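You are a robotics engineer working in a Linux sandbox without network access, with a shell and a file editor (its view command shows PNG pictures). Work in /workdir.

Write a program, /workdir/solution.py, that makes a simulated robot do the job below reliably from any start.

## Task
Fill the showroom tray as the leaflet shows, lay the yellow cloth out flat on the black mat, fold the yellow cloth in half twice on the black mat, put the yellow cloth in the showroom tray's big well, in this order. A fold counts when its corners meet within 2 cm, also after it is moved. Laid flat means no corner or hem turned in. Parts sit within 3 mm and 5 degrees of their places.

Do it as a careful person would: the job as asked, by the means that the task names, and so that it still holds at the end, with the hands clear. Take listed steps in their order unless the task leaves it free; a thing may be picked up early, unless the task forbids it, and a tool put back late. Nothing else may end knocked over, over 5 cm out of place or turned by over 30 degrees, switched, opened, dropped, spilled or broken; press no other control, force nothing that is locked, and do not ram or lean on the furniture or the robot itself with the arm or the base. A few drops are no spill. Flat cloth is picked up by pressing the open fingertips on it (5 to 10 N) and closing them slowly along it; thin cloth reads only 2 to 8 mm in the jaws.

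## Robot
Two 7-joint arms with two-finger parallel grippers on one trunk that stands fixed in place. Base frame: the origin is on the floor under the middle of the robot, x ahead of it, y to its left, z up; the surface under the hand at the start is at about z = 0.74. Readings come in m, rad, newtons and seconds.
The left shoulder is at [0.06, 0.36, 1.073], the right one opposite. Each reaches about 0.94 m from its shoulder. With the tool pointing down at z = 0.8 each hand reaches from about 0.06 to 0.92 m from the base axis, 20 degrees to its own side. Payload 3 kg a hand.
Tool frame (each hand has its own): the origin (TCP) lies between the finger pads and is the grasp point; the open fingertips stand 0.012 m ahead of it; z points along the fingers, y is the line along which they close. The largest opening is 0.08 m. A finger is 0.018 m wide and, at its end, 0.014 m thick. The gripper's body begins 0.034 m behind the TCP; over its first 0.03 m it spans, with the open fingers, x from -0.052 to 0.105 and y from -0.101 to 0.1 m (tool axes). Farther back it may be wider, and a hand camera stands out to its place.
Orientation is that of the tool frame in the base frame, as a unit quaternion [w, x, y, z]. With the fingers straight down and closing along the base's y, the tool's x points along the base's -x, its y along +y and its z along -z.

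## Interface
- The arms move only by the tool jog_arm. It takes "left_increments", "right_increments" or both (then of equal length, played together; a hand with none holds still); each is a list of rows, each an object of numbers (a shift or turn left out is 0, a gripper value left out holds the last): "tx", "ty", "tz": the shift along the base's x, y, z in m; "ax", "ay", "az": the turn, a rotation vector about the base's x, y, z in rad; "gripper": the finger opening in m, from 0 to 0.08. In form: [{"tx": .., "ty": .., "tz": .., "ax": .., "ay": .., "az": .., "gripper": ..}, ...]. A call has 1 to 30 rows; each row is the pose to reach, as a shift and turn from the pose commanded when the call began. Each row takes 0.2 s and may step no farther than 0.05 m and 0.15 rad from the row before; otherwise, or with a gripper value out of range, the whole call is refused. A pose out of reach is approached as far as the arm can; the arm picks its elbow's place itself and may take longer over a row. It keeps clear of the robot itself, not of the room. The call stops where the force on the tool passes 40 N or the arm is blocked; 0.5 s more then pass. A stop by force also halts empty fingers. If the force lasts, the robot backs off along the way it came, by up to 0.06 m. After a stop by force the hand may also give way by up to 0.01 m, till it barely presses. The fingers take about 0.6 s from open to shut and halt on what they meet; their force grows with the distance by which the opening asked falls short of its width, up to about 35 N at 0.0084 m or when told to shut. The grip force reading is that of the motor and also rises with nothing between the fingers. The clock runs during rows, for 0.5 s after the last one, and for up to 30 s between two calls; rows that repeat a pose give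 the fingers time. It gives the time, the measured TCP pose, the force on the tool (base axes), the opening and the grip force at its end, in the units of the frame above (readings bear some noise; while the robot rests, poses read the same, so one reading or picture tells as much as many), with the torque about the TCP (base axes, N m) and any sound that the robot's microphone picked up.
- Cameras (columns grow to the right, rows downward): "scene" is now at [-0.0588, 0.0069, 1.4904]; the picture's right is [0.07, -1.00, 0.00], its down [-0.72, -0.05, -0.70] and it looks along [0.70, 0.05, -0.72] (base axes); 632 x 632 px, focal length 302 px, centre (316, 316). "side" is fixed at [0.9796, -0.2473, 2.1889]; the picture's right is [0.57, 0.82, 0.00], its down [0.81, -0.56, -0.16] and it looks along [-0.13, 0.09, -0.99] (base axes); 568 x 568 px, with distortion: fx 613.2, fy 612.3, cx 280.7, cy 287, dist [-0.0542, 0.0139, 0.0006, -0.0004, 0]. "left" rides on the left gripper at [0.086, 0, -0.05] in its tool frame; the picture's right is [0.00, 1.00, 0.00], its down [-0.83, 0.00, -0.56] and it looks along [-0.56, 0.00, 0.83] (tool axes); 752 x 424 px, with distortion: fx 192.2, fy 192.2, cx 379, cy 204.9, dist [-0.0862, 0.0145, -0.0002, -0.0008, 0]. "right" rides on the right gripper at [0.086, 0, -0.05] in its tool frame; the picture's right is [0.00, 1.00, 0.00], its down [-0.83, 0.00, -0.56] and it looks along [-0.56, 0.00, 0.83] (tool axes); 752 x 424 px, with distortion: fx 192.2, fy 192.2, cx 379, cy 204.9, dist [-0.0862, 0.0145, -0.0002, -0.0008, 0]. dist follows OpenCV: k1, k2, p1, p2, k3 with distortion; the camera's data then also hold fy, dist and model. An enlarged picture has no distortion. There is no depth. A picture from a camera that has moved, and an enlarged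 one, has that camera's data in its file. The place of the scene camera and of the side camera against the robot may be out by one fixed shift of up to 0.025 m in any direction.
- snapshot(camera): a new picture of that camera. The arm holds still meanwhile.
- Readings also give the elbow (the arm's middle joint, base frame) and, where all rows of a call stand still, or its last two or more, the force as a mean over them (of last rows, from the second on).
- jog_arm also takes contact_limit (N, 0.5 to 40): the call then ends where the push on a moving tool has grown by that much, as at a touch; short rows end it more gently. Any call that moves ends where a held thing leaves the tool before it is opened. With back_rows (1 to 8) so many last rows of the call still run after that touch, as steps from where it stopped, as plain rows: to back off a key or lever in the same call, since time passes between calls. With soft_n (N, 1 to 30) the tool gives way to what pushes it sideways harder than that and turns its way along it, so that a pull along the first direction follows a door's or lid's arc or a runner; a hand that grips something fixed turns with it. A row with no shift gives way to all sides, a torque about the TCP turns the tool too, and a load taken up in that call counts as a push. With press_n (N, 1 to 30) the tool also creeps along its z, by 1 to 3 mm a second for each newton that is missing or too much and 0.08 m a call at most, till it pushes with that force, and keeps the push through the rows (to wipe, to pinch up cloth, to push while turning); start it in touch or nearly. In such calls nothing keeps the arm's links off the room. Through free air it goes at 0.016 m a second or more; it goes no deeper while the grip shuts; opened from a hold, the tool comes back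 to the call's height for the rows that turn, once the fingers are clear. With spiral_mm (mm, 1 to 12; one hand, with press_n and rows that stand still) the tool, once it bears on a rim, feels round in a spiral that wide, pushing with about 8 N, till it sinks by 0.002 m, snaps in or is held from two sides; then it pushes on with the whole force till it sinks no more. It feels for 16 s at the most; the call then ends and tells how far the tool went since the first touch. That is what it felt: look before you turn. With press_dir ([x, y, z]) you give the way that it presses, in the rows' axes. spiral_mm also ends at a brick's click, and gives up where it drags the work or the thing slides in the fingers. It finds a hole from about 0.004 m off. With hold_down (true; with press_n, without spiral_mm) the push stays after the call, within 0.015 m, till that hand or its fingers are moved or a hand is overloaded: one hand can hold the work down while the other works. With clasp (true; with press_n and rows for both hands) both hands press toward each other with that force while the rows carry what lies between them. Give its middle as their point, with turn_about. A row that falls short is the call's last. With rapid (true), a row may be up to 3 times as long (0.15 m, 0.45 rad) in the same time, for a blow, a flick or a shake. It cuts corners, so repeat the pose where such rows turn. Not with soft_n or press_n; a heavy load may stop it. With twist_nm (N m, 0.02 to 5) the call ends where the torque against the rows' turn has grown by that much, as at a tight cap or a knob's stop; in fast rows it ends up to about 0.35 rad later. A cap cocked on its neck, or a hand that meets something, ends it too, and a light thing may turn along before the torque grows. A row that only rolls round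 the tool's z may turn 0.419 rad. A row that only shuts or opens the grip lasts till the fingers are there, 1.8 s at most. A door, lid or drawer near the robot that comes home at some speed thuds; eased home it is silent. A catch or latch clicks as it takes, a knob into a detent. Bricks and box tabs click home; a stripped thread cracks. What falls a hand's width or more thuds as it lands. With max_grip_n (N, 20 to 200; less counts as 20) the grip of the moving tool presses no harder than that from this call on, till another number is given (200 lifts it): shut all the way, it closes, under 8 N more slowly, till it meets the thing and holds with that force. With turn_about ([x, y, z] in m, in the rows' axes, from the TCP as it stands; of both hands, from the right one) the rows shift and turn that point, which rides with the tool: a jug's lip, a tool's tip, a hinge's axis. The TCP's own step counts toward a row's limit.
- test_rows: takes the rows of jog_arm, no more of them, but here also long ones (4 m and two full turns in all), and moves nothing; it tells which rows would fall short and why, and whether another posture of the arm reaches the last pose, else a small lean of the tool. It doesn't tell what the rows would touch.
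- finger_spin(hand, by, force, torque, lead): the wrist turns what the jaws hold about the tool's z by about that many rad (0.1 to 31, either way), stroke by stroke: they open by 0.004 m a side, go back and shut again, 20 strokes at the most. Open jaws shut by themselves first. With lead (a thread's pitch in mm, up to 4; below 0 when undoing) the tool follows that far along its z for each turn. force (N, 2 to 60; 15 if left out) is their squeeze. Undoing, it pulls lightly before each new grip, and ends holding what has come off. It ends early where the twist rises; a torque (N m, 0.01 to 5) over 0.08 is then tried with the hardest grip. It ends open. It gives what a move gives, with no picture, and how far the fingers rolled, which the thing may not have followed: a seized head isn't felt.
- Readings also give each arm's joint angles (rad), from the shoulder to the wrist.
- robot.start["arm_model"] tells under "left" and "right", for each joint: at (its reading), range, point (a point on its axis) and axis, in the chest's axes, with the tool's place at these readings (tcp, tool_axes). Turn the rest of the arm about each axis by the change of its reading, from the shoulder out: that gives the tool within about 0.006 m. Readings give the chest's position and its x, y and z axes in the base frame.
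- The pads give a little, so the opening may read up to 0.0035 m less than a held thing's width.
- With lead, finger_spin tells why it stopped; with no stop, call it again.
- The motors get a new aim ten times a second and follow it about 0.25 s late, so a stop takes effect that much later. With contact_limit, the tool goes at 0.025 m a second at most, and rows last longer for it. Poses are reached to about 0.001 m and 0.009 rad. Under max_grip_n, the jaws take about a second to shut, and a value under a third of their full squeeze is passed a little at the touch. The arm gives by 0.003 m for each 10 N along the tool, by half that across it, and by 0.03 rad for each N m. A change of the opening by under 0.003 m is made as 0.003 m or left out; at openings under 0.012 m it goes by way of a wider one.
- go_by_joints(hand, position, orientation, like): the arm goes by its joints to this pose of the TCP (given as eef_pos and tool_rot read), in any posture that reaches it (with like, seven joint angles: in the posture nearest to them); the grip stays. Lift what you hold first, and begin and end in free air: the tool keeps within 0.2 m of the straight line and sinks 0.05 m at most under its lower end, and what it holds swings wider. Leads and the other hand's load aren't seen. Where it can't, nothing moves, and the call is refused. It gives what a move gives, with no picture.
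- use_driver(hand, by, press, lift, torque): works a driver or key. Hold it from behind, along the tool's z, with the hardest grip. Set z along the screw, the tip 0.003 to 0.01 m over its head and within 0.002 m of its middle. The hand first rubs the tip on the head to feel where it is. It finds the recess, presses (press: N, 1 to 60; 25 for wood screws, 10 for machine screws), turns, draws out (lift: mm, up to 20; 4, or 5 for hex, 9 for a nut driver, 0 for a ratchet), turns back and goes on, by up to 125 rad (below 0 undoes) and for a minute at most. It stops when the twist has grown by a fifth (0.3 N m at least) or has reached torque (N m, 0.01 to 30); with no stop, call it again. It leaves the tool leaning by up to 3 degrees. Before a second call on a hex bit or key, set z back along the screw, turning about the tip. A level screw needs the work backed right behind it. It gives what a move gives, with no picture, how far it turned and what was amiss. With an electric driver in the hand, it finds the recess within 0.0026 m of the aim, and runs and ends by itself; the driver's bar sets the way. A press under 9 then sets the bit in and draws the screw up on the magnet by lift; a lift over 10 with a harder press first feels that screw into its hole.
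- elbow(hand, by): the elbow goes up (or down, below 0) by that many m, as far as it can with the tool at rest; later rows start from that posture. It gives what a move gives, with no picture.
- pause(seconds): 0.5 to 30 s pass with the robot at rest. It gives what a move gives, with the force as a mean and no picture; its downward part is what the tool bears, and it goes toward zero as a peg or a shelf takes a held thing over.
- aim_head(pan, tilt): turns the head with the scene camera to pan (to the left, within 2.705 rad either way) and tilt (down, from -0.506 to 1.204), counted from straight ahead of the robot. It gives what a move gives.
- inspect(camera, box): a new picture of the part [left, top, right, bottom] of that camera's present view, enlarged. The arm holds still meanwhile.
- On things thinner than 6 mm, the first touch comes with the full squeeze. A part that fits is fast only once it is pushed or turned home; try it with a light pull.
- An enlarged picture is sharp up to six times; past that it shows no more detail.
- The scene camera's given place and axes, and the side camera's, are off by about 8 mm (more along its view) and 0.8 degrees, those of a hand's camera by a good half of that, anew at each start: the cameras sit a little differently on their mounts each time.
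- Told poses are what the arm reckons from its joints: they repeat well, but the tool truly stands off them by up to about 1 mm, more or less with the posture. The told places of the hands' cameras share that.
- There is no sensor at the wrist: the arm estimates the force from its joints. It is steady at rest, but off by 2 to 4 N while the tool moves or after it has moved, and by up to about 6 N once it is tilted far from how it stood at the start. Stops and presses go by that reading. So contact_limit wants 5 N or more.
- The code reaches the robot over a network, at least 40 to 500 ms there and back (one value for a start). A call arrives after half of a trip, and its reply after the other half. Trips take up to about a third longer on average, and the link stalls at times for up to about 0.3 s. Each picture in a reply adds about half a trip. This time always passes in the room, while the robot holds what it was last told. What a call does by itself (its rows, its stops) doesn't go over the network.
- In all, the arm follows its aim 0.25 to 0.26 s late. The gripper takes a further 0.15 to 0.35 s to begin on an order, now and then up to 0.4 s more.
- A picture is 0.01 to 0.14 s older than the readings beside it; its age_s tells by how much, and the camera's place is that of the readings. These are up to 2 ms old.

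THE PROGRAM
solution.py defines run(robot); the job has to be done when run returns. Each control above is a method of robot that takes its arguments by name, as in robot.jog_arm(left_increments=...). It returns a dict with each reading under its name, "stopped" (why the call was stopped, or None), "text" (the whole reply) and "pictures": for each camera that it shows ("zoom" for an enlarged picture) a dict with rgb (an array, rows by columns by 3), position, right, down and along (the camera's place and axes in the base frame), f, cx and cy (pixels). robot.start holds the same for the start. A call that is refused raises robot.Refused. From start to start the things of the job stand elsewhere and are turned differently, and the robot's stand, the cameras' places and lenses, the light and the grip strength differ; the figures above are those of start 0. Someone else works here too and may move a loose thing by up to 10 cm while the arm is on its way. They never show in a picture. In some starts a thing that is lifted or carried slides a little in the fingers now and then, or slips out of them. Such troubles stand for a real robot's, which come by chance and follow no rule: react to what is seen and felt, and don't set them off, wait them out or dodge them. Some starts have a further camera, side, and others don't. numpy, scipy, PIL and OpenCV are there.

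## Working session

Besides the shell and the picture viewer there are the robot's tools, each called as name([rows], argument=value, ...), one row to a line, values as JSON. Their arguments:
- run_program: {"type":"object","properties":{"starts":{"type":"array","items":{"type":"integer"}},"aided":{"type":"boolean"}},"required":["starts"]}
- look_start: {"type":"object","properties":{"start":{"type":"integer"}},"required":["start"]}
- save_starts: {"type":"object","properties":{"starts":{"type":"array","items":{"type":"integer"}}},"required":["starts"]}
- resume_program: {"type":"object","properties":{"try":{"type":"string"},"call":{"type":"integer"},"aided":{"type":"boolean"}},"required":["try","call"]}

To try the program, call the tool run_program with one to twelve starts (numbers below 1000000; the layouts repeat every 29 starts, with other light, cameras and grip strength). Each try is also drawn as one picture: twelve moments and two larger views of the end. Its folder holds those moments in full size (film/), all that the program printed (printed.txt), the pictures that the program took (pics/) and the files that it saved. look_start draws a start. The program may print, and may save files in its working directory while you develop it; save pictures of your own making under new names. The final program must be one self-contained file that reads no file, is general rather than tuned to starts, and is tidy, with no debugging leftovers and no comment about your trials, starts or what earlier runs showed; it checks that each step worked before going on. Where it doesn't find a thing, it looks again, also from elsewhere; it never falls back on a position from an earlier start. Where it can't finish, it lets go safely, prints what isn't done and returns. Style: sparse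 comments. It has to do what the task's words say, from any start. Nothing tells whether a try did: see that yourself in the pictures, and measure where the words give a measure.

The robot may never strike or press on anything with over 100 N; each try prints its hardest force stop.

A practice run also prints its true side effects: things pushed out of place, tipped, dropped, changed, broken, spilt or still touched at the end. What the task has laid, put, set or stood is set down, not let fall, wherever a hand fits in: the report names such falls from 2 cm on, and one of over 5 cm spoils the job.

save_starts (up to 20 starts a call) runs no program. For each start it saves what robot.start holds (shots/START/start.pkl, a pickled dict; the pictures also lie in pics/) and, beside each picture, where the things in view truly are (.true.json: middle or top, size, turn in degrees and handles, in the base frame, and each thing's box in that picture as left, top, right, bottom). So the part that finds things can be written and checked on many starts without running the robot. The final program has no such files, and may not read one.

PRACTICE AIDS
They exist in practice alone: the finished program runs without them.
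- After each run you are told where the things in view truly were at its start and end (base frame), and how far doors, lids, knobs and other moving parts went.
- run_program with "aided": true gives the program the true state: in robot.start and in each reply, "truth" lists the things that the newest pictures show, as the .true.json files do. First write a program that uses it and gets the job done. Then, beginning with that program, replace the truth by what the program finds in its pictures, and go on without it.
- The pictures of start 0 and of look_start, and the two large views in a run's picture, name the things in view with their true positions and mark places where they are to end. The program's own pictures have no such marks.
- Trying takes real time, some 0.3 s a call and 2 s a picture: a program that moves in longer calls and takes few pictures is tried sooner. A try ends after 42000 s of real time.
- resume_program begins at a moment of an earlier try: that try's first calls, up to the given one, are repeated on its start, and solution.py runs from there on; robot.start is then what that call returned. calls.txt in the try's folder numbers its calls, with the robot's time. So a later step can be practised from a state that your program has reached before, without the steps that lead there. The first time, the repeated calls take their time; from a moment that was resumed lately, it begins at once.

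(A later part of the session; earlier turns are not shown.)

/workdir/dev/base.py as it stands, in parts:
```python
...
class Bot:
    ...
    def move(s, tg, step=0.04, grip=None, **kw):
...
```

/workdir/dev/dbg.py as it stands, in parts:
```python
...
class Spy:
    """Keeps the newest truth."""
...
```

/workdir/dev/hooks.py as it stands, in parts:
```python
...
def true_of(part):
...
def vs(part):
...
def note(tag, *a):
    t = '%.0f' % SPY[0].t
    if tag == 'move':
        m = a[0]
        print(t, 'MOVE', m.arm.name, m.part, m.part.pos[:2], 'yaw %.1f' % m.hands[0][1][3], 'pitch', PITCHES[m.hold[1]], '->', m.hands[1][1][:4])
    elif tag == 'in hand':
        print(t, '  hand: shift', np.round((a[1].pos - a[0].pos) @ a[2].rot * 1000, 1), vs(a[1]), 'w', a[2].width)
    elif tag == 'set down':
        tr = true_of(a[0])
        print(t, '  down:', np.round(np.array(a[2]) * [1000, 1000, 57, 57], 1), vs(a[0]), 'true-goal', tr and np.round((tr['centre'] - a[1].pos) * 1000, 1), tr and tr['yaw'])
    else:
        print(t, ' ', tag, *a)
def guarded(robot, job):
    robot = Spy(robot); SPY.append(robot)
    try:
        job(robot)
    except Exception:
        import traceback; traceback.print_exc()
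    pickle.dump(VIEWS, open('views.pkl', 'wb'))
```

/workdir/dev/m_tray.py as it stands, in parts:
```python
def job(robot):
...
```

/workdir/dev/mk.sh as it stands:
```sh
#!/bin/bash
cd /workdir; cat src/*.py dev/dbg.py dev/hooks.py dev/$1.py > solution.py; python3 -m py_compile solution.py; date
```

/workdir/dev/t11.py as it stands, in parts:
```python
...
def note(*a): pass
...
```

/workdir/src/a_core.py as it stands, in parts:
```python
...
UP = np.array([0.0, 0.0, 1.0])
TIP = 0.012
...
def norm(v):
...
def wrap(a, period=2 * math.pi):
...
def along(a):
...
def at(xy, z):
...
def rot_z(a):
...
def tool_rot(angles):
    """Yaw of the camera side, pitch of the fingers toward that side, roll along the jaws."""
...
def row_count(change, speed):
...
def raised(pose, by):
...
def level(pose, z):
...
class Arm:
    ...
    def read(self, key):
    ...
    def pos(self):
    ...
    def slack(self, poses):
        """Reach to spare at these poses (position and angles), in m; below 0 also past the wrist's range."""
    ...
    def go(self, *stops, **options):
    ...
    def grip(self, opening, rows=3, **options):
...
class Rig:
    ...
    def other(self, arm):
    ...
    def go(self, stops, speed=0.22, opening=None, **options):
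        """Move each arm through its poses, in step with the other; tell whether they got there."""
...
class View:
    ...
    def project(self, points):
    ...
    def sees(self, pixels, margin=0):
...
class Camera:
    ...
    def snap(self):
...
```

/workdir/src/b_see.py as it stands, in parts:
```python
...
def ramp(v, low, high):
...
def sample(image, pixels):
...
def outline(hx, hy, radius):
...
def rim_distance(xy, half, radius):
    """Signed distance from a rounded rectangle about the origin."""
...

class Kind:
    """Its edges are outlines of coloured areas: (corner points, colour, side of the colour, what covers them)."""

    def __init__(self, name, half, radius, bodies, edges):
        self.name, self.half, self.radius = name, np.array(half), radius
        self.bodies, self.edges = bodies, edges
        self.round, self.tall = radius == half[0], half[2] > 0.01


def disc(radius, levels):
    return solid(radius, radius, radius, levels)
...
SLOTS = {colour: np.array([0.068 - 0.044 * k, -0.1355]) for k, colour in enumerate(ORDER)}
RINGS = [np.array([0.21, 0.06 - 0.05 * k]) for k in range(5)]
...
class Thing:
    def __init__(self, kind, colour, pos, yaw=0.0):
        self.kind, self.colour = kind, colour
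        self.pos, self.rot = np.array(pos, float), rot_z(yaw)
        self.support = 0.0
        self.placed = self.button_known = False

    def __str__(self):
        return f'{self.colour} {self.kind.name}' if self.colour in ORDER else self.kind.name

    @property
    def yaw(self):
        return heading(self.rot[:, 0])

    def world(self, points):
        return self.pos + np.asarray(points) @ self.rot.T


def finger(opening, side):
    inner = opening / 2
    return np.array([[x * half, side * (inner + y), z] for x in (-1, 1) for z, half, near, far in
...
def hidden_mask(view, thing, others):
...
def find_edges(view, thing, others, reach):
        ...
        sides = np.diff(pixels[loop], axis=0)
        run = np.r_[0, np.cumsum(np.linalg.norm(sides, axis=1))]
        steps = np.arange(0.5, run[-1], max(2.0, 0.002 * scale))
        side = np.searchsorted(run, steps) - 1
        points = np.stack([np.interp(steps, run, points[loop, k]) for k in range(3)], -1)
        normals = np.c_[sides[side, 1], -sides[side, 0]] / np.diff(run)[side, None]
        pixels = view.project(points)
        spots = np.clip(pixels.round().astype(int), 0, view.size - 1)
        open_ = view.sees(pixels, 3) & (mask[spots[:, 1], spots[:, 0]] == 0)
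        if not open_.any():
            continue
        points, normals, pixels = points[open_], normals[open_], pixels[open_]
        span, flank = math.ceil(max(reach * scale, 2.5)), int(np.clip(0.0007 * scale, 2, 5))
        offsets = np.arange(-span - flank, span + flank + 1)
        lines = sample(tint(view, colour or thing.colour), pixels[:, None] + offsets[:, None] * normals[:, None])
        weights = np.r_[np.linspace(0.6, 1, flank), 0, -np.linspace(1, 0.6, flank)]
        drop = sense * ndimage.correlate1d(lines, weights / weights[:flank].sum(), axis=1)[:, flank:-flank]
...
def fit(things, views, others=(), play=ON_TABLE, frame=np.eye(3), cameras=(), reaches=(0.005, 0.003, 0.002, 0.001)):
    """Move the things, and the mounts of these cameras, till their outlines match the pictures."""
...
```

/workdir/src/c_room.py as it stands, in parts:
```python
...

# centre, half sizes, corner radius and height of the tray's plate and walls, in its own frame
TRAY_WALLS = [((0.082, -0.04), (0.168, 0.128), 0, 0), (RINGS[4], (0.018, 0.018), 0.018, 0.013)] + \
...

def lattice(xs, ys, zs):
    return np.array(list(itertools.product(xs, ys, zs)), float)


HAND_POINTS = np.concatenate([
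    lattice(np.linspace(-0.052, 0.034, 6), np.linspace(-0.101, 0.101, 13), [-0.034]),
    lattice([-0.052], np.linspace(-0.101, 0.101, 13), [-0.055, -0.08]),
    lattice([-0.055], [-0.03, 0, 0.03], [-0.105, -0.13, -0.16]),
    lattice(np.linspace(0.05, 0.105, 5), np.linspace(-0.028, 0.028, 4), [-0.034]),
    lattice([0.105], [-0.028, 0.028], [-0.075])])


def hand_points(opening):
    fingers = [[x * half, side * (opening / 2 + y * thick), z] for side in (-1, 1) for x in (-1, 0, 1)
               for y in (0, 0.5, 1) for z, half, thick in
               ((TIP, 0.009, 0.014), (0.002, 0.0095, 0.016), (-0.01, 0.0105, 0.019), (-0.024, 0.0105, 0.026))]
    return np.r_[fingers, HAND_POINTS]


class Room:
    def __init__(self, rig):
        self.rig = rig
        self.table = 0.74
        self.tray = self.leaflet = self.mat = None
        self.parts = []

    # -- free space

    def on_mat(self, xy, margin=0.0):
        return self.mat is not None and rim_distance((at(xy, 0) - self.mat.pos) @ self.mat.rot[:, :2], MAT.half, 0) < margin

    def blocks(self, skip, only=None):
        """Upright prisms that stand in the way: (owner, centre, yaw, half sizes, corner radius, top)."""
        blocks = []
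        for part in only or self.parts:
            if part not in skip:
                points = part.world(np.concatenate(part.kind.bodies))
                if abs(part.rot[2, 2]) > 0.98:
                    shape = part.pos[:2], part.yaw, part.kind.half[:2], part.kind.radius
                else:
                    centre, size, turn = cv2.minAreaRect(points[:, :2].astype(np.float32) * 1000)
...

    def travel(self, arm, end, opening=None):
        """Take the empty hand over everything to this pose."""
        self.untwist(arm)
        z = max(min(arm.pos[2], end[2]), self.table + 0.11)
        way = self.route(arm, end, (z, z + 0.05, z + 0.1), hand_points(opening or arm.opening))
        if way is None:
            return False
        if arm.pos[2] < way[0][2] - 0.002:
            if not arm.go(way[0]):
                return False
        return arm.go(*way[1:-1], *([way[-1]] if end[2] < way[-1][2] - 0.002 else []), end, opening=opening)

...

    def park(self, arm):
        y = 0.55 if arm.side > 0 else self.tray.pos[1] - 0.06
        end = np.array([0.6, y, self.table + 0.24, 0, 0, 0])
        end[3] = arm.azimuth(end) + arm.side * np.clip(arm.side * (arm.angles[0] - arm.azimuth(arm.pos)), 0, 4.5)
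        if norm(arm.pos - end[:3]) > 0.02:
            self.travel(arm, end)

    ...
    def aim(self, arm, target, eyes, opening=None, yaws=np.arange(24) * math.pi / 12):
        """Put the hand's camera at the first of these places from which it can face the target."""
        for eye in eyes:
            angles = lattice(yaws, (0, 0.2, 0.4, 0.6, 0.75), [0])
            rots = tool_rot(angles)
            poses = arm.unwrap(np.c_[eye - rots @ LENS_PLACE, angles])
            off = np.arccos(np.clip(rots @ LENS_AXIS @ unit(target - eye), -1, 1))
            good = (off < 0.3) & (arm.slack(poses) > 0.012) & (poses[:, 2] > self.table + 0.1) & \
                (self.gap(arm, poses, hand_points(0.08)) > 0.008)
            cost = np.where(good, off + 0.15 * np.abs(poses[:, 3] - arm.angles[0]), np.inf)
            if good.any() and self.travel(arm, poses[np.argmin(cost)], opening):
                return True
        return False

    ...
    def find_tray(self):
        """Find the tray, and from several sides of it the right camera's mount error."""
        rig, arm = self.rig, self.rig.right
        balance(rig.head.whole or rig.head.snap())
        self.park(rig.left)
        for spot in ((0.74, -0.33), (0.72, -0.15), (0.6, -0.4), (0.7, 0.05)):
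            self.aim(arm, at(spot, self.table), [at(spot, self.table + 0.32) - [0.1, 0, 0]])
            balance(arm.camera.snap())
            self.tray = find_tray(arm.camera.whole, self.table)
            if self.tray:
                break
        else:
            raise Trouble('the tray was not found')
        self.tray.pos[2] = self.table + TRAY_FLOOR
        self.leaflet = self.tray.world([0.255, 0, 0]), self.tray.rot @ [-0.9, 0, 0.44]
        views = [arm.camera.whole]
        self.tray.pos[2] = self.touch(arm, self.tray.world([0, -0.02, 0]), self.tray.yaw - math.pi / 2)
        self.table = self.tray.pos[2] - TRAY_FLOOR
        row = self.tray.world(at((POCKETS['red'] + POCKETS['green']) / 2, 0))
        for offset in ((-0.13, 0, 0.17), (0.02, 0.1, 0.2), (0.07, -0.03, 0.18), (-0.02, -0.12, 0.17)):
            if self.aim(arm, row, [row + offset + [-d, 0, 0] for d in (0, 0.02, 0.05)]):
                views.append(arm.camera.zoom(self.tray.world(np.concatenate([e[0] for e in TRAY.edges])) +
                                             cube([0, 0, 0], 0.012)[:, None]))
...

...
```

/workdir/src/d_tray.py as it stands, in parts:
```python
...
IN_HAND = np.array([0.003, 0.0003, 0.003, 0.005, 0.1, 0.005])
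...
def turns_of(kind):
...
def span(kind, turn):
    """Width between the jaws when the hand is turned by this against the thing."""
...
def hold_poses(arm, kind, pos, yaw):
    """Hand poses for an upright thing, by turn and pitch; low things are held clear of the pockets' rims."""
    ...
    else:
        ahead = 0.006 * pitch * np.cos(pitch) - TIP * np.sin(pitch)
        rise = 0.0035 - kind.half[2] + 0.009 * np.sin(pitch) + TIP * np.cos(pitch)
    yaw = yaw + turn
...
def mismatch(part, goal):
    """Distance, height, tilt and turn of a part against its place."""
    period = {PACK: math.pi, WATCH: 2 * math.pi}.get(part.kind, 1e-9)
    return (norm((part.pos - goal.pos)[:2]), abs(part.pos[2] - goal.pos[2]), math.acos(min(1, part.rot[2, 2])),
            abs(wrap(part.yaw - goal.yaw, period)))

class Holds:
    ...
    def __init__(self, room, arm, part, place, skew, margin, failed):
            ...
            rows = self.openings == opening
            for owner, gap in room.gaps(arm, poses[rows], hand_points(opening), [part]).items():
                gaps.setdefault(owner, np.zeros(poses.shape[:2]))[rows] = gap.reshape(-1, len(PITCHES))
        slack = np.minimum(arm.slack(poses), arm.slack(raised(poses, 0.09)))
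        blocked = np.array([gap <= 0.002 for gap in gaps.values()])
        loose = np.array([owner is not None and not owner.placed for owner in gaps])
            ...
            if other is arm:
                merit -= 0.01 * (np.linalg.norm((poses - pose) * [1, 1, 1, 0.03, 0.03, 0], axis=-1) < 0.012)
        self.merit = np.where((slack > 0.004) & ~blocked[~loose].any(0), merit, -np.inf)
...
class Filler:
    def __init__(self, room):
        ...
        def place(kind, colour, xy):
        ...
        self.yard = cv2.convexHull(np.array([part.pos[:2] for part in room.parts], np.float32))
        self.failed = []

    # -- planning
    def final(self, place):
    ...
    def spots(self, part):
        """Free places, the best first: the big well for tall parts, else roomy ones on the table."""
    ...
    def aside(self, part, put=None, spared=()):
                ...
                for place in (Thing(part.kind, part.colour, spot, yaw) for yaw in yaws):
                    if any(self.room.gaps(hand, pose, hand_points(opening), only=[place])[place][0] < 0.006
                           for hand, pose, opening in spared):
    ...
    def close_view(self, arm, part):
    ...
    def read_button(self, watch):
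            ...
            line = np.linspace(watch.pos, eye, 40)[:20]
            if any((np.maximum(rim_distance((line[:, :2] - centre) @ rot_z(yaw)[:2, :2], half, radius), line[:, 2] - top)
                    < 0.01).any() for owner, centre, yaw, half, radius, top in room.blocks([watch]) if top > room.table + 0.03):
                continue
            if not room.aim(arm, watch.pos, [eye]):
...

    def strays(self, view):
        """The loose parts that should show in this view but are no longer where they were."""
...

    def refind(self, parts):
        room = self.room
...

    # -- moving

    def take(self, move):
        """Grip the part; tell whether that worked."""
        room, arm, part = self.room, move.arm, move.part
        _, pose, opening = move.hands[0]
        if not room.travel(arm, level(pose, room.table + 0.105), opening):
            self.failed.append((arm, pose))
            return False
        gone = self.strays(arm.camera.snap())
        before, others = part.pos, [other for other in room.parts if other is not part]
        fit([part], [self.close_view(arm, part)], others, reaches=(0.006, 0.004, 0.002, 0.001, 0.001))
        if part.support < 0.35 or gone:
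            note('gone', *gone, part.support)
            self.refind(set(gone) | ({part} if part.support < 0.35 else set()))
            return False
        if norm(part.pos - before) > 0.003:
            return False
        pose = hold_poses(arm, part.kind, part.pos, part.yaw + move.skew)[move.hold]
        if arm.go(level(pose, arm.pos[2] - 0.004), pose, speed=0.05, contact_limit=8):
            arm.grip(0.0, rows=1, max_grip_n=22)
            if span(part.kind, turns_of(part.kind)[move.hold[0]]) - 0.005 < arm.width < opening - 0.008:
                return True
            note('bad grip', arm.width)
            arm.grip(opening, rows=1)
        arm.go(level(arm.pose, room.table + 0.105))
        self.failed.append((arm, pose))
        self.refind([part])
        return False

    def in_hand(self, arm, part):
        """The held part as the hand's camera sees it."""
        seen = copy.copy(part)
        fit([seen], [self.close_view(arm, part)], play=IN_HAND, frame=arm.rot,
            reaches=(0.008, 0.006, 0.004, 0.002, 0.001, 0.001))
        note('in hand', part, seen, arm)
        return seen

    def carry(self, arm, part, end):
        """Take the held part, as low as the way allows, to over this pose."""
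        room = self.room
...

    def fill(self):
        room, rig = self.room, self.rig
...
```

View /workdir/runs/017_start60/film.png

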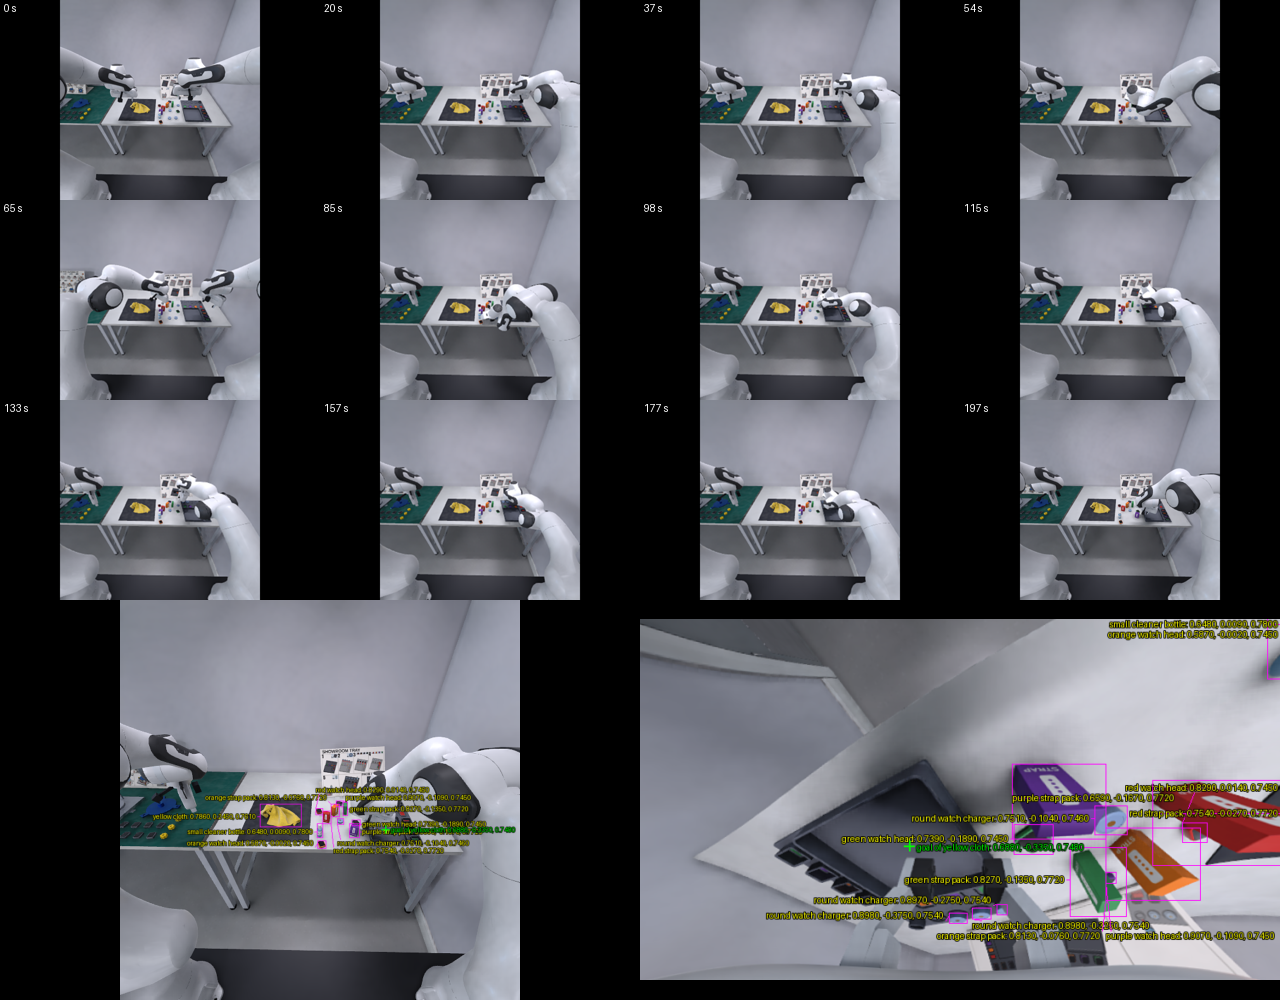

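```bash
cd /workdir && python3 - <<'E'
p='src/b_see.py'; s=open(p).read()
s=s.replace('''        self.round, self.tall = radius == half[0], half[2] > 0.01
''','''        self.round, self.tall = radius == half[0], half[2] > 0.01
        self.rim = min(0.8 * half[2], 0.014)
        self.skin = skin(half, radius)
''')
s=s.replace('''class Kind:
''','''def skin(half, radius):
    """Points over the surface of an upright prism."""
    loop = outline(half[0], half[1], radius)
    loop = np.r_[loop, loop[:1]]
    run = np.r_[0, np.cumsum(np.linalg.norm(np.diff(loop, axis=0), axis=1))]
    steps = np.r_[np.arange(0, run[-1], 0.005), run[:-1] if not radius else []]
    rim = np.stack([np.interp(steps, run, loop[:, k]) for k in range(2)], -1)
    levels = np.linspace(-half[2], half[2], 2 + int(half[2] / 0.008))
    return np.array([at(p, z) for z in levels for p in rim] + [at(p, half[2]) for p in np.r_[rim[::3] / 2, [[0, 0]]]])


class Kind:
''')
s=s.replace('''        self.support = 0.0
        self.placed''','''        self.support = self.sunk = 0.0
        self.placed''')
s=s.replace("open_ = view.sees(pixels, 3) & (mask[spots[:, 1], spots[:, 0]] == 0)","open_ = view.sees(pixels, 3) & (mask[spots[:, 1], spots[:, 0]] == 0) & (points[:, 2] > thing.sunk)")
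open(p,'w').write(s)

p='src/c_room.py'; s=open(p).read()
i=s.index("# centre, half sizes, corner radius and height of the tray"); j=s.index("    def travel(")
s=s[:i]+'''
def lattice(xs, ys, zs):
    return np.array(list(itertools.product(xs, ys, zs)), float)


def walls(centre, half, radius, height):
    points = skin((*half, 0), radius)
    return np.unique(points[rim_distance(points[:, :2], half, radius) > -0.001], axis=0) + at(centre, height)


TRAY_SKIN = np.concatenate([lattice(np.linspace(-0.087, 0.25, 21), np.linspace(-0.168, 0.088, 16), [0]),
                            walls((0, 0), (0.087, 0.089), 0, 0.02), walls(RINGS[4], (0.017, 0.017), 0.017, 0.013),
                            *(walls(slot, (0.014, 0.022), 0, 0.013) for slot in SLOTS.values())])

# low and high corners of the boxes that make up one half of the hand, in its own frame
BODY = np.array([[[-0.052, 0, -0.126], [0.034, 0.101, -0.034]], [[0, 0, -0.086], [0.105, 0.028, -0.034]],
                 [[-0.058, 0, -0.24], [0.058, 0.058, -0.105]]])
FINGER = np.array([[[-0.009, 0, -0.002], [0.009, 0.015, TIP]], [[-0.0105, 0, -0.016], [0.0105, 0.02, -0.002]],
                   [[-0.0105, 0, -0.034], [0.0105, 0.028, -0.016]]])
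BODY_CORNERS = np.concatenate([lattice(box[:, 0], box[1, 1] * np.array([-1, 1]), box[:, 2]) for box in BODY])


def box_gap(points, low, high):
    gaps = [np.maximum(low[k] - points[..., k], points[..., k] - high[k]) for k in range(3)]
    return np.maximum(np.maximum(gaps[0], gaps[1]), gaps[2])


class Room:
    def __init__(self, rig):
        self.rig = rig
        self.table = 0.74
        self.tray = self.leaflet = self.mat = None
        self.parts = []

    # -- free space

    def on_mat(self, xy, margin=0.0):
        return self.mat is not None and rim_distance((at(xy, 0) - self.mat.pos) @ self.mat.rot[:, :2], MAT.half, 0) < margin

    def gaps(self, arm, poses, opening, parts, load=None):
        """For each pose, how far the hand and its load keep from each of the parts, and (None) from the rest."""
        poses = np.asarray(poses, float).reshape(-1, 6)
        rots, wrist = tool_rot(poses[:, 3:]), arm.wrist(poses)
        corners = poses[:, None, :3] + BODY_CORNERS @ rots.transpose(0, 2, 1)
        planes = [(at((0, 0), self.table + 0.002), UP)] + [self.leaflet] * bool(self.leaflet)
        rest = np.min([np.minimum(((corners - point) @ normal).min(1), (wrist - point) @ normal - 0.07) - 0.005
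                       for point, normal in planes], axis=0)
        skins = {part: part.world(part.kind.skin) for part in parts}
        skins[None] = self.tray.world(TRAY_SKIN) if self.tray else np.zeros((1, 3))
        low, high = poses[:, :3].min(0) - [0.25, 0.25, 0.12], poses[:, :3].max(0) + 0.25
        gaps = {}
        for owner, points in skins.items():
            points = points[((points > low) & (points < high)).all(1)]
            local = ((points - poses[:, None, :3]) @ rots).astype(np.float32)
            gap = np.linalg.norm(points[::4] - wrist[:, None], axis=-1).min(1, initial=1) - 0.07
            if load:
                gap = np.minimum(gap, box_gap((local - load.pos) @ load.rot, -load.kind.half, load.kind.half).min(1, initial=1))
            local[..., 1] = np.abs(local[..., 1])
            for box in np.r_[BODY, FINGER + [0, opening / 2, 0]].astype(np.float32):
                wide = 0.003 * bool(owner and owner.kind.tall and box[0, 2] < -0.05)
                gap = np.minimum(gap, box_gap(local, *box).min(1, initial=1) - wide)
            gaps[owner] = gap
        gaps[None] = np.minimum(gaps[None], rest)
        return gaps

    def gap(self, arm, poses, opening, parts=None, load=None):
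        apart = np.linalg.norm(np.reshape(poses, (-1, 6))[:, :2] - self.rig.other(arm).pos[:2], axis=1) - 0.24
        return np.min([apart, *self.gaps(arm, poses, opening, self.parts if parts is None else parts, load).values()], axis=0)

    def route(self, arm, start, end, heights, *shape):
        """Stops from over the start to over the end, at the first of these heights that has a free way."""
        vias = lattice(np.arange(0.55, 0.9, 0.05), (start[1] + end[1]) / 2 + np.arange(-0.25, 0.26, 0.05), [0])[:, :2]
        detour = np.linalg.norm(vias - start[:2], axis=1) + np.linalg.norm(vias - end[:2], axis=1)
        for z in heights:
            a, b = level(start, z), level(end, z)
            ways = [[a, b]]
            for via in vias[np.argsort(detour)][:25]:
                ways += [[a, np.r_[via, z, (a[3:] + b[3:]) / 2], b], [a, np.r_[via, a[2:]], np.r_[via, b[2:]], b]]
            needed = min(0.008, self.gap(arm, [a, b], *shape).min() - 0.001)
            spare = min(0.008, arm.slack([a, b]).min() - 0.002)
            if needed < 0.001:
                continue
            for way in ways:
                poses = np.concatenate([np.linspace(p, q, 1 + row_count(q - p, 0.05)) for p, q in zip(way, way[1:])])
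                if arm.slack(poses).min() >= spare and all(self.gap(arm, some, *shape).min() >= needed
                                                           for some in (poses[::5], poses)):
                    return way
        return None

'''+s[j:]
s=s.replace("way = self.route(arm, end, (z, z + 0.05, z + 0.1), hand_points(opening or arm.opening))","way = self.route(arm, arm.pose, end, (z, z + 0.05, z + 0.1), opening or arm.opening)")
s=s.replace("self.gap(arm, poses, hand_points(0.08))","self.gap(arm, poses, 0.08)")
s=s.replace('''    def park(self, arm):
        y = 0.55 if arm.side > 0 else self.tray.pos[1] - 0.06
        end = np.array([0.6, y, self.table + 0.24, 0, 0, 0])
''','''    def berth(self, arm):
        return np.array([0.6, 0.55 if arm.side > 0 else self.tray.pos[1] - 0.06, self.table + 0.24])

    def park(self, arm):
        end = np.r_[self.berth(arm), 0, 0, 0]
''')
s=s.replace('''        for offset in ((-0.13, 0, 0.17), (0.02, 0.1, 0.2), (0.07, -0.03, 0.18), (-0.02, -0.12, 0.17)):
            if self.aim(arm, row, [row + offset + [-d, 0, 0] for d in (0, 0.02, 0.05)]):
''','''        for turn, out in ((0, 0.03), (-1, 0.12), (-2, 0.12), (-2, -0.01), (-3, 0.1)):
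            yaw = self.tray.yaw + turn * math.pi / 2
            eye = row + at(out * along(yaw), 0.18)
            if self.aim(arm, row, [eye - [back, 0, 0] for back in (0, 0.02, 0.05)], yaws=yaw + np.array([0, -0.3, 0.3])):
''')
open(p,'w').write(s)

p='src/d_tray.py'; s=open(p).read()
s=s.replace("rise = 0.0035 - kind.half[2] +","rise = kind.rim + 0.0008 - kind.half[2] +")
s=s.replace("room.gaps(arm, poses[rows], hand_points(opening), [part]).items()","room.gaps(arm, poses[rows], opening, [p for p in room.parts if p is not part]).items()")
s=s.replace('''        blocked = np.array([gap <=''','''        slack[np.linalg.norm(poses[..., :2] - room.berth(room.rig.other(arm))[:2], axis=-1) < 0.26] = -1
        blocked = np.array([gap <=''')
s=s.replace("merit -= 0.01 * (np.linalg.norm((poses - pose) * [1, 1, 1, 0.03, 0.03, 0], axis=-1) < 0.012)","merit -= 0.4 * (np.linalg.norm((poses - pose) * [1, 1, 1, 0.03, 0.03, 0], axis=-1) < 0.012)")
s=s.replace("self.room.gaps(hand, pose, hand_points(opening), only=[place])[place][0] < 0.006","self.room.gaps(hand, pose, opening, [place])[place][0] < 0.006")
s=s.replace('''            if any((np.maximum(rim_distance((line[:, :2] - centre) @ rot_z(yaw)[:2, :2], half, radius), line[:, 2] - top)
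                    < 0.01).any() for owner, centre, yaw, half, radius, top in room.blocks([watch]) if top > room.table + 0.03):
''','''            if any(box_gap((line - part.pos) @ part.rot, -part.kind.half, part.kind.half).min() < 0.01
                   for part in room.parts if part.kind.tall):
''')
i=s.index("    def strays("); j=s.index("    def refind(")
s=s[:i]+'''    def strays(self, arm):
        """The loose parts that the hand's camera should show, but that are no longer where they were."""
        room, view, gone = self.room, arm.camera.snap(), []
        for part in room.parts:
            others = [other for other in room.parts if other is not part]
            pixels = view.project(part.world(part.kind.skin))
            if part.placed or norm(part.pos - view.eye) > 0.3 or not view.sees(pixels, 5).all() or \\
                    sample(hidden_mask(view, part, others), pixels).mean() > 0.25:
                continue
            for close in (False, True):
                seen = copy.copy(part)
                fit([seen], [self.close_view(arm, part) if close else view], others, reaches=(0.004, 0.002, 0.001))
                if seen.support > 0.2 and norm(seen.pos - part.pos) < 0.006:
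                    break
            else:
                gone.append(part)
        return gone

'''+s[j:]
i=s.index("    # -- moving"); j=s.index("    def fill(")
s=s[:i]+'''    # -- moving

    def carriage(self, move, start):
        """The lowest free way for the part, held at this pose, to its goal."""
        room, part, load = self.room, move.part, copy.copy(move.part)
        rot = tool_rot(start[3:])
        load.pos, load.rot = (part.pos - start[:3]) @ rot, rot.T @ part.rot
        heights = room.table + start[2] - part.pos[2] + part.kind.half[2] + np.array([0.02, 0.028, 0.037, 0.048, 0.07, 0.1])
        return room.route(move.arm, start, move.hands[1][1], heights, move.hands[1][2],
                          [other for other in room.parts if other is not part], load)

    def take(self, move):
        """Grip the part; tell the way to its goal if that worked."""
        room, arm, part = self.room, move.arm, move.part
        _, pose, opening = move.hands[0]
        way = self.carriage(move, pose)
        if not way or not room.travel(arm, level(pose, room.table + 0.105), opening):
            note('no way', bool(way))
            self.failed += [(arm, pose), (arm, move.hands[1][1])][:2 - bool(way)]
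            return None
        gone = [] if self.checked is part else self.strays(arm)
        before, others = part.pos, [other for other in room.parts if other is not part]
        fit([part], [self.close_view(arm, part)], others, reaches=(0.006, 0.004, 0.002, 0.001, 0.001))
        self.checked = part if gone else None
        if part.support < 0.35 or gone:
            note('gone', *gone, part.support)
            self.refind(set(gone) | ({part} if part.support < 0.35 else set()))
            return None
        if norm(part.pos - before) > 0.003:
            note('moved', part.pos - before)
            return None
        pose = hold_poses(arm, part.kind, part.pos, part.yaw + move.skew)[move.hold]
        if arm.go(level(pose, arm.pos[2] - 0.004), pose, speed=0.05, contact_limit=8):
            arm.grip(0.0, rows=1, max_grip_n=25)
            if span(part.kind, turns_of(part.kind)[move.hold[0]]) - 0.005 < arm.width < opening - 0.008:
                return [level(pose, way[0][2]), *way[1:]]
            note('bad grip', arm.width)
        self.let_go(arm, opening)
        self.failed.append((arm, pose))
        self.refind([part])
        return None

    def let_go(self, arm, opening):
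        arm.grip(opening, rows=3)
        for _ in range(3):
            if arm.go(raised(arm.pose, 0.02), level(arm.pose, max(self.room.table + 0.115, arm.pos[2] + 0.03)), speed=0.12):
                break

    def lower(self, arm, part, goal):
        """Bring the held part down into its place; tell by how much it stays too high."""
        seen, pose = copy.copy(part), arm.pose
        fit([seen], [self.close_view(arm, part)], play=IN_HAND, frame=arm.rot,
            reaches=(0.008, 0.006, 0.004, 0.002, 0.001, 0.001))
        note('in hand', part, seen, arm)
        slide = (seen.pos - part.pos) * (seen.support > 0.35)
        slide = slide * ramp(np.array([norm(slide[:2])] * 2 + [abs(slide[2]) / 2]), 0.002, 0.003)
        offset = (part.pos + slide - arm.pos) @ arm.rot * [1, 0, 1]
        lean = seen.rot[:, 2] @ at(along(pose[3]), 0)
        if abs(lean) > 0.14 and seen.support > 0.5 and arm.slack(pose + [0, 0, 0, 0, lean, 0]) > 0.006:
            pose[4] += lean
        pose[:3] = goal.pos - tool_rot(pose[3:]) @ offset
        above = raised(pose, part.kind.rim + 0.003)
        if arm.go(level(pose, max(arm.pos[2] - 0.003, above[2])), above, speed=0.05, contact_limit=8):
            arm.go(pose, speed=0.012, contact_limit=7)
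        note('lowered', part, arm.pos - pose[:3], arm.read('ft_force'))
        if self.final(goal) and arm.pos[2] - pose[2] > 0.0012:
            arm.grip(0.0, rows=2, press_n=8, press_dir=[0, 0, -1], spiral_mm=4)
            note('spiral', part, arm.pos - pose[:3], arm.read('ft_force'))
        return arm.pos[2] - pose[2]

    def make(self, move):
        room, arm, part, goal = self.room, move.arm, move.part, move.goal
        way = self.take(move)
        if not way:
            return
        width, offset, turn = arm.width, (part.pos - arm.pos) @ arm.rot, arm.rot.T @ part.rot
        arrived = arm.go(way[0], speed=0.06) and arm.go(*way[1:], speed=0.12)
        part.pos, part.rot, part.sunk = arm.pos + arm.rot @ offset, arm.rot @ turn, 0.0
        if not arrived or arm.width < width - 0.005:
            note('carry failed', part, arm.width, self.rig.last['stopped'])
            if not arm.lost and arm.width > width - 0.005:
                arm.go(raised(arm.pose, room.table + part.kind.half[2] - part.pos[2]), speed=0.03, contact_limit=7)
                self.failed.append((arm, move.hands[1][1]))
            self.let_go(arm, move.hands[0][2])
            self.refind([part])
            return
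        proud = self.lower(arm, part, goal)
        self.let_go(arm, max(width + 0.008, move.hands[1][2]))
        part.pos, part.rot = goal.pos.copy(), goal.rot @ rot_z(move.skew / 2)
        part.sunk = (room.tray.pos[2] + part.kind.rim + 0.001) * self.final(goal)
        fit([part], [self.close_view(arm, part)], room.parts, reaches=(0.006, 0.005, 0.003, 0.002, 0.001, 0.001))
        note('set down', part, goal, mismatch(part, goal))
        off, turned = mismatch(part, goal)
        if part.support < 0.3:
            self.refind([part])
        elif self.final(goal) and off < (0.0025 if proud < 0.0012 else 0.0015) and turned < 0.07:
            part.placed = goal

'''+s[j:]
s=s.replace('''    """Distance, height, tilt and turn of a part against its place."""''','''    """Distance and turn of a part against its place."""''')
s=s.replace('''    return (norm((part.pos - goal.pos)[:2]), abs(part.pos[2] - goal.pos[2]), math.acos(min(1, part.rot[2, 2])),
            abs(wrap(part.yaw - goal.yaw, period)))''','''    return norm(part.pos - goal.pos), abs(wrap(part.yaw - goal.yaw, period))''')
s=s.replace("        self.failed = []\n","        self.failed, self.checked = [], None\n")
open(p,'w').write(s)

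p='src/a_core.py'; s=open(p).read()
s=s.replace('''    @property
    def pose(self):
        return np.r_[self.pos, self.angles]
''','''    @property
    def pose(self):
        return np.r_[self.pos, self.angles]

    @property
    def lost(self):
        """Whether the last move ended because the held thing left this hand."""
        reason = self.rig.last['stopped'] or ''
        return 'left the tool' in reason and f'{self.name} hand' in reason
''')
open(p,'w').write(s)

p='dev/hooks.py'; s=open(p).read()
s=s.replace("np.round(np.array(a[2]) * [1000, 1000, 57, 57], 1)","np.round(np.array(a[2]) * [1000, 57], 1)")
s=s.replace("vs(a[1]), 'w', a[2].width)","vs(a[1]), 'w', a[2].width, 'TRUE slide', true_of(a[0]) and np.round((true_of(a[0])['centre'] - a[0].pos) * 1000))")
s=s.replace('''    robot = Spy(robot); SPY.append(robot)
    try:
        job(robot)
    except Exception:
        import traceback; traceback.print_exc()
''','''    import sys, traceback
    robot = Spy(robot); SPY.append(robot); out = sys.stdout; sys.stdout = open('log.txt', 'w', buffering=1); end = 'ok'
    try:
        end = job(robot)
    except Exception as e:
        traceback.print_exc(file=sys.stdout); end = repr(e)[:200]
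    sys.stdout = out; print(end)
''')
open(p,'w').write(s)
E
(LF=0.29 timeout 500 python3 -u dev/t11.py $(seq 0 14) > tmp/p1.txt 2>&1 &); LF=0.29 timeout 500 python3 -u dev/t11.py $(seq 15 28) > tmp/p2.txt 2>&1; sleep 25; cat tmp/p1.txt tmp/p2.txt
```

```text
0 13 15 c2 c0 [Rs0] c2 [Rs0] c3 w0 w0 w2 w0 s0 s0 s0 s0 b1 1s
1 13 16 c2 c1 [Rs0] c3 c1 w1 w0 w0 [Rs2] [Rw4] w2 s0 s0 s0 s1 b1 1s
2 13 19 c3 c3 [Rs1] [Rs1] c3 c3 w0 [Rb0] w0 [Rw4~0.4] w1 [Rs0] [Rw3] w0 s0 s0 s1 s1 b3 3s
3 13 17 c4 [Rs4] c2 [Rs1] c3 [Rc2] c3 w2 w0 w2 [Rs1] w0 s0 s0 s0 s0 b4 1s
4 13 17 c1 c1 [Rb0] c3 [Rs0] [Rs1] c3 w0 w0 w2 [Rs1] w2 s0 s0 s1 s0 b1 1s
5 13 17 c2 c1 c2 [Rb0] c3 w0 w2 [Rs0] w2 [Rs1] w2 s0 s1 s1 [Rs4] s1 b1 1s
6 13 16 c2 c2 c2 [Rb0] c2 w0 w0 w2 [Rw4] w1 s0 s0 s0 [Ls5] s1 b1 1s
7 13 18 c4 [Rs5~-0.2] [Rs0] c3 [Rs0] c3 [Rs3] c3 w1 w0 w0 w1 s0 s0 [Rs0] s0 s0 b3 2s
8 13 14 c1 c1 c2 c0 w0 w2 w2 [Rb0] w0 s0 s0 s0 s0 b1 1s
9 13 17 c1 c1 c1 [Rs0] c3 [Rs0] w1 w0 [Rs4] w0 [Rw3~0.2] w0 s0 s0 s0 s1 b1 2s
10 13 18 c4 [Rs0] c2 [Rs0] c1 [Lc3] c1 w0 w0 w2 [Rb0] w0 s0 s0 s0 [Rs3] s0 b1 1s
11 13 20 c2 [Rs0] c2 [Rs0] c1 [Rs2] c2 w1 w0 w0 [Rb0] [Lw4] w0 s0 s0 [Rb0] s0 [Rs3] s0 b1 2s
12 13 17 c1 c1 [Rs0] c2 [Rs1] c1 w0 w0 w0 [Rb0] w0 s0 s0 s0 [Rs5] s1 b1 1s
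13 13 15 c1 c2 c2 c3 w0 w0 [Rs4] w2 [Rb0] w3 s0 s0 s0 s1 b1 1s
14 13 16 c1 c2 c3 [Rs1] c2 w0 w1 w2 [Rs1] w2 s0 s0 s0 [Rs3] s0 b1 1s
15 13 17 c2 c1 c4 [Rs0] c3 w1 w0 [Rs1] w1 [Rs2] w3 s0 s0 s0 [Ls2] s1 b1 2s
16 13 16 c1 c1 c2 [Rs0] c2 w0 w0 [Rs0] w2 [Rb0] w3 s0 s0 s1 s1 b1 1s
17 13 17 c2 c3 c0 [Rs0] c3 w0 w0 [Rs0] w1 [Rs0] w3 s0 s0 s0 [Rs5~0.4] s0 b4 1s
18 13 17 c1 c1 c2 [Rs1] c3 w0 [Rs0] w0 [Rs1] w1 [Rw4] w2 s0 s0 s0 s0 b1 1s
19 13 16 c1 c1 [Rs0] c1 [Rs0] c3 w0 w0 w1 w0 s0 s0 s1 [Rs3] s0 b1 1s
20 13 14 c1 c3 c2 [Rs0] c2 w0 w1 w1 w2 s0 s0 s0 s0 b1 1s
21 13 16 c1 c1 [Rb0] c2 [Rs1] c4 w0 w2 w2 w0 s0 s0 s0 [Rs4~-0.2] s0 b1 1s
22 13 14 c1 c1 [Rs0] c2 c3 w1 w0 w0 w3 s0 s0 s0 s0 b1 1s
23 13 17 c1 c2 [Lc1] c1 [Lc2] c1 w1 w3 [Rs0] w0 [Rs0] w2 s0 s0 s1 s0 b1 1s
24 13 17 c1 c1 c3 [Rs0] c2 w0 w3 [Rs0] w1 [Rs5~0.2] w1 s0 s0 s0 [Rb0] s0 b1 1s
25 13 16 c1 [Rs0] c2 c1 [Rs1] c2 w0 w0 w2 [Rb0] w3 s0 s0 s1 s0 b1 1s
26 13 17 c2 c3 [Rs1] c2 [Rb0] [Rs0] c1 w1 w0 w2 [Rs5] w2 s0 s0 s0 s1 b1 1s
27 13 15 c1 c1 c2 c3 w0 w0 w1 [Rs1] w2 s0 s1 s2 [Rs2] s0 b1 1s
28 13 18 c1 c1 c2 [Rs0] c1 w0 w3 [Rb3] [Rs1] [Rs0] w1 [Rw4] w1 s0 s0 s1 s0 b1 1s
```

```bash
cd /workdir && dev/mk.sh m_tray
```

```text
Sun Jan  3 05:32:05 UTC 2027
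```

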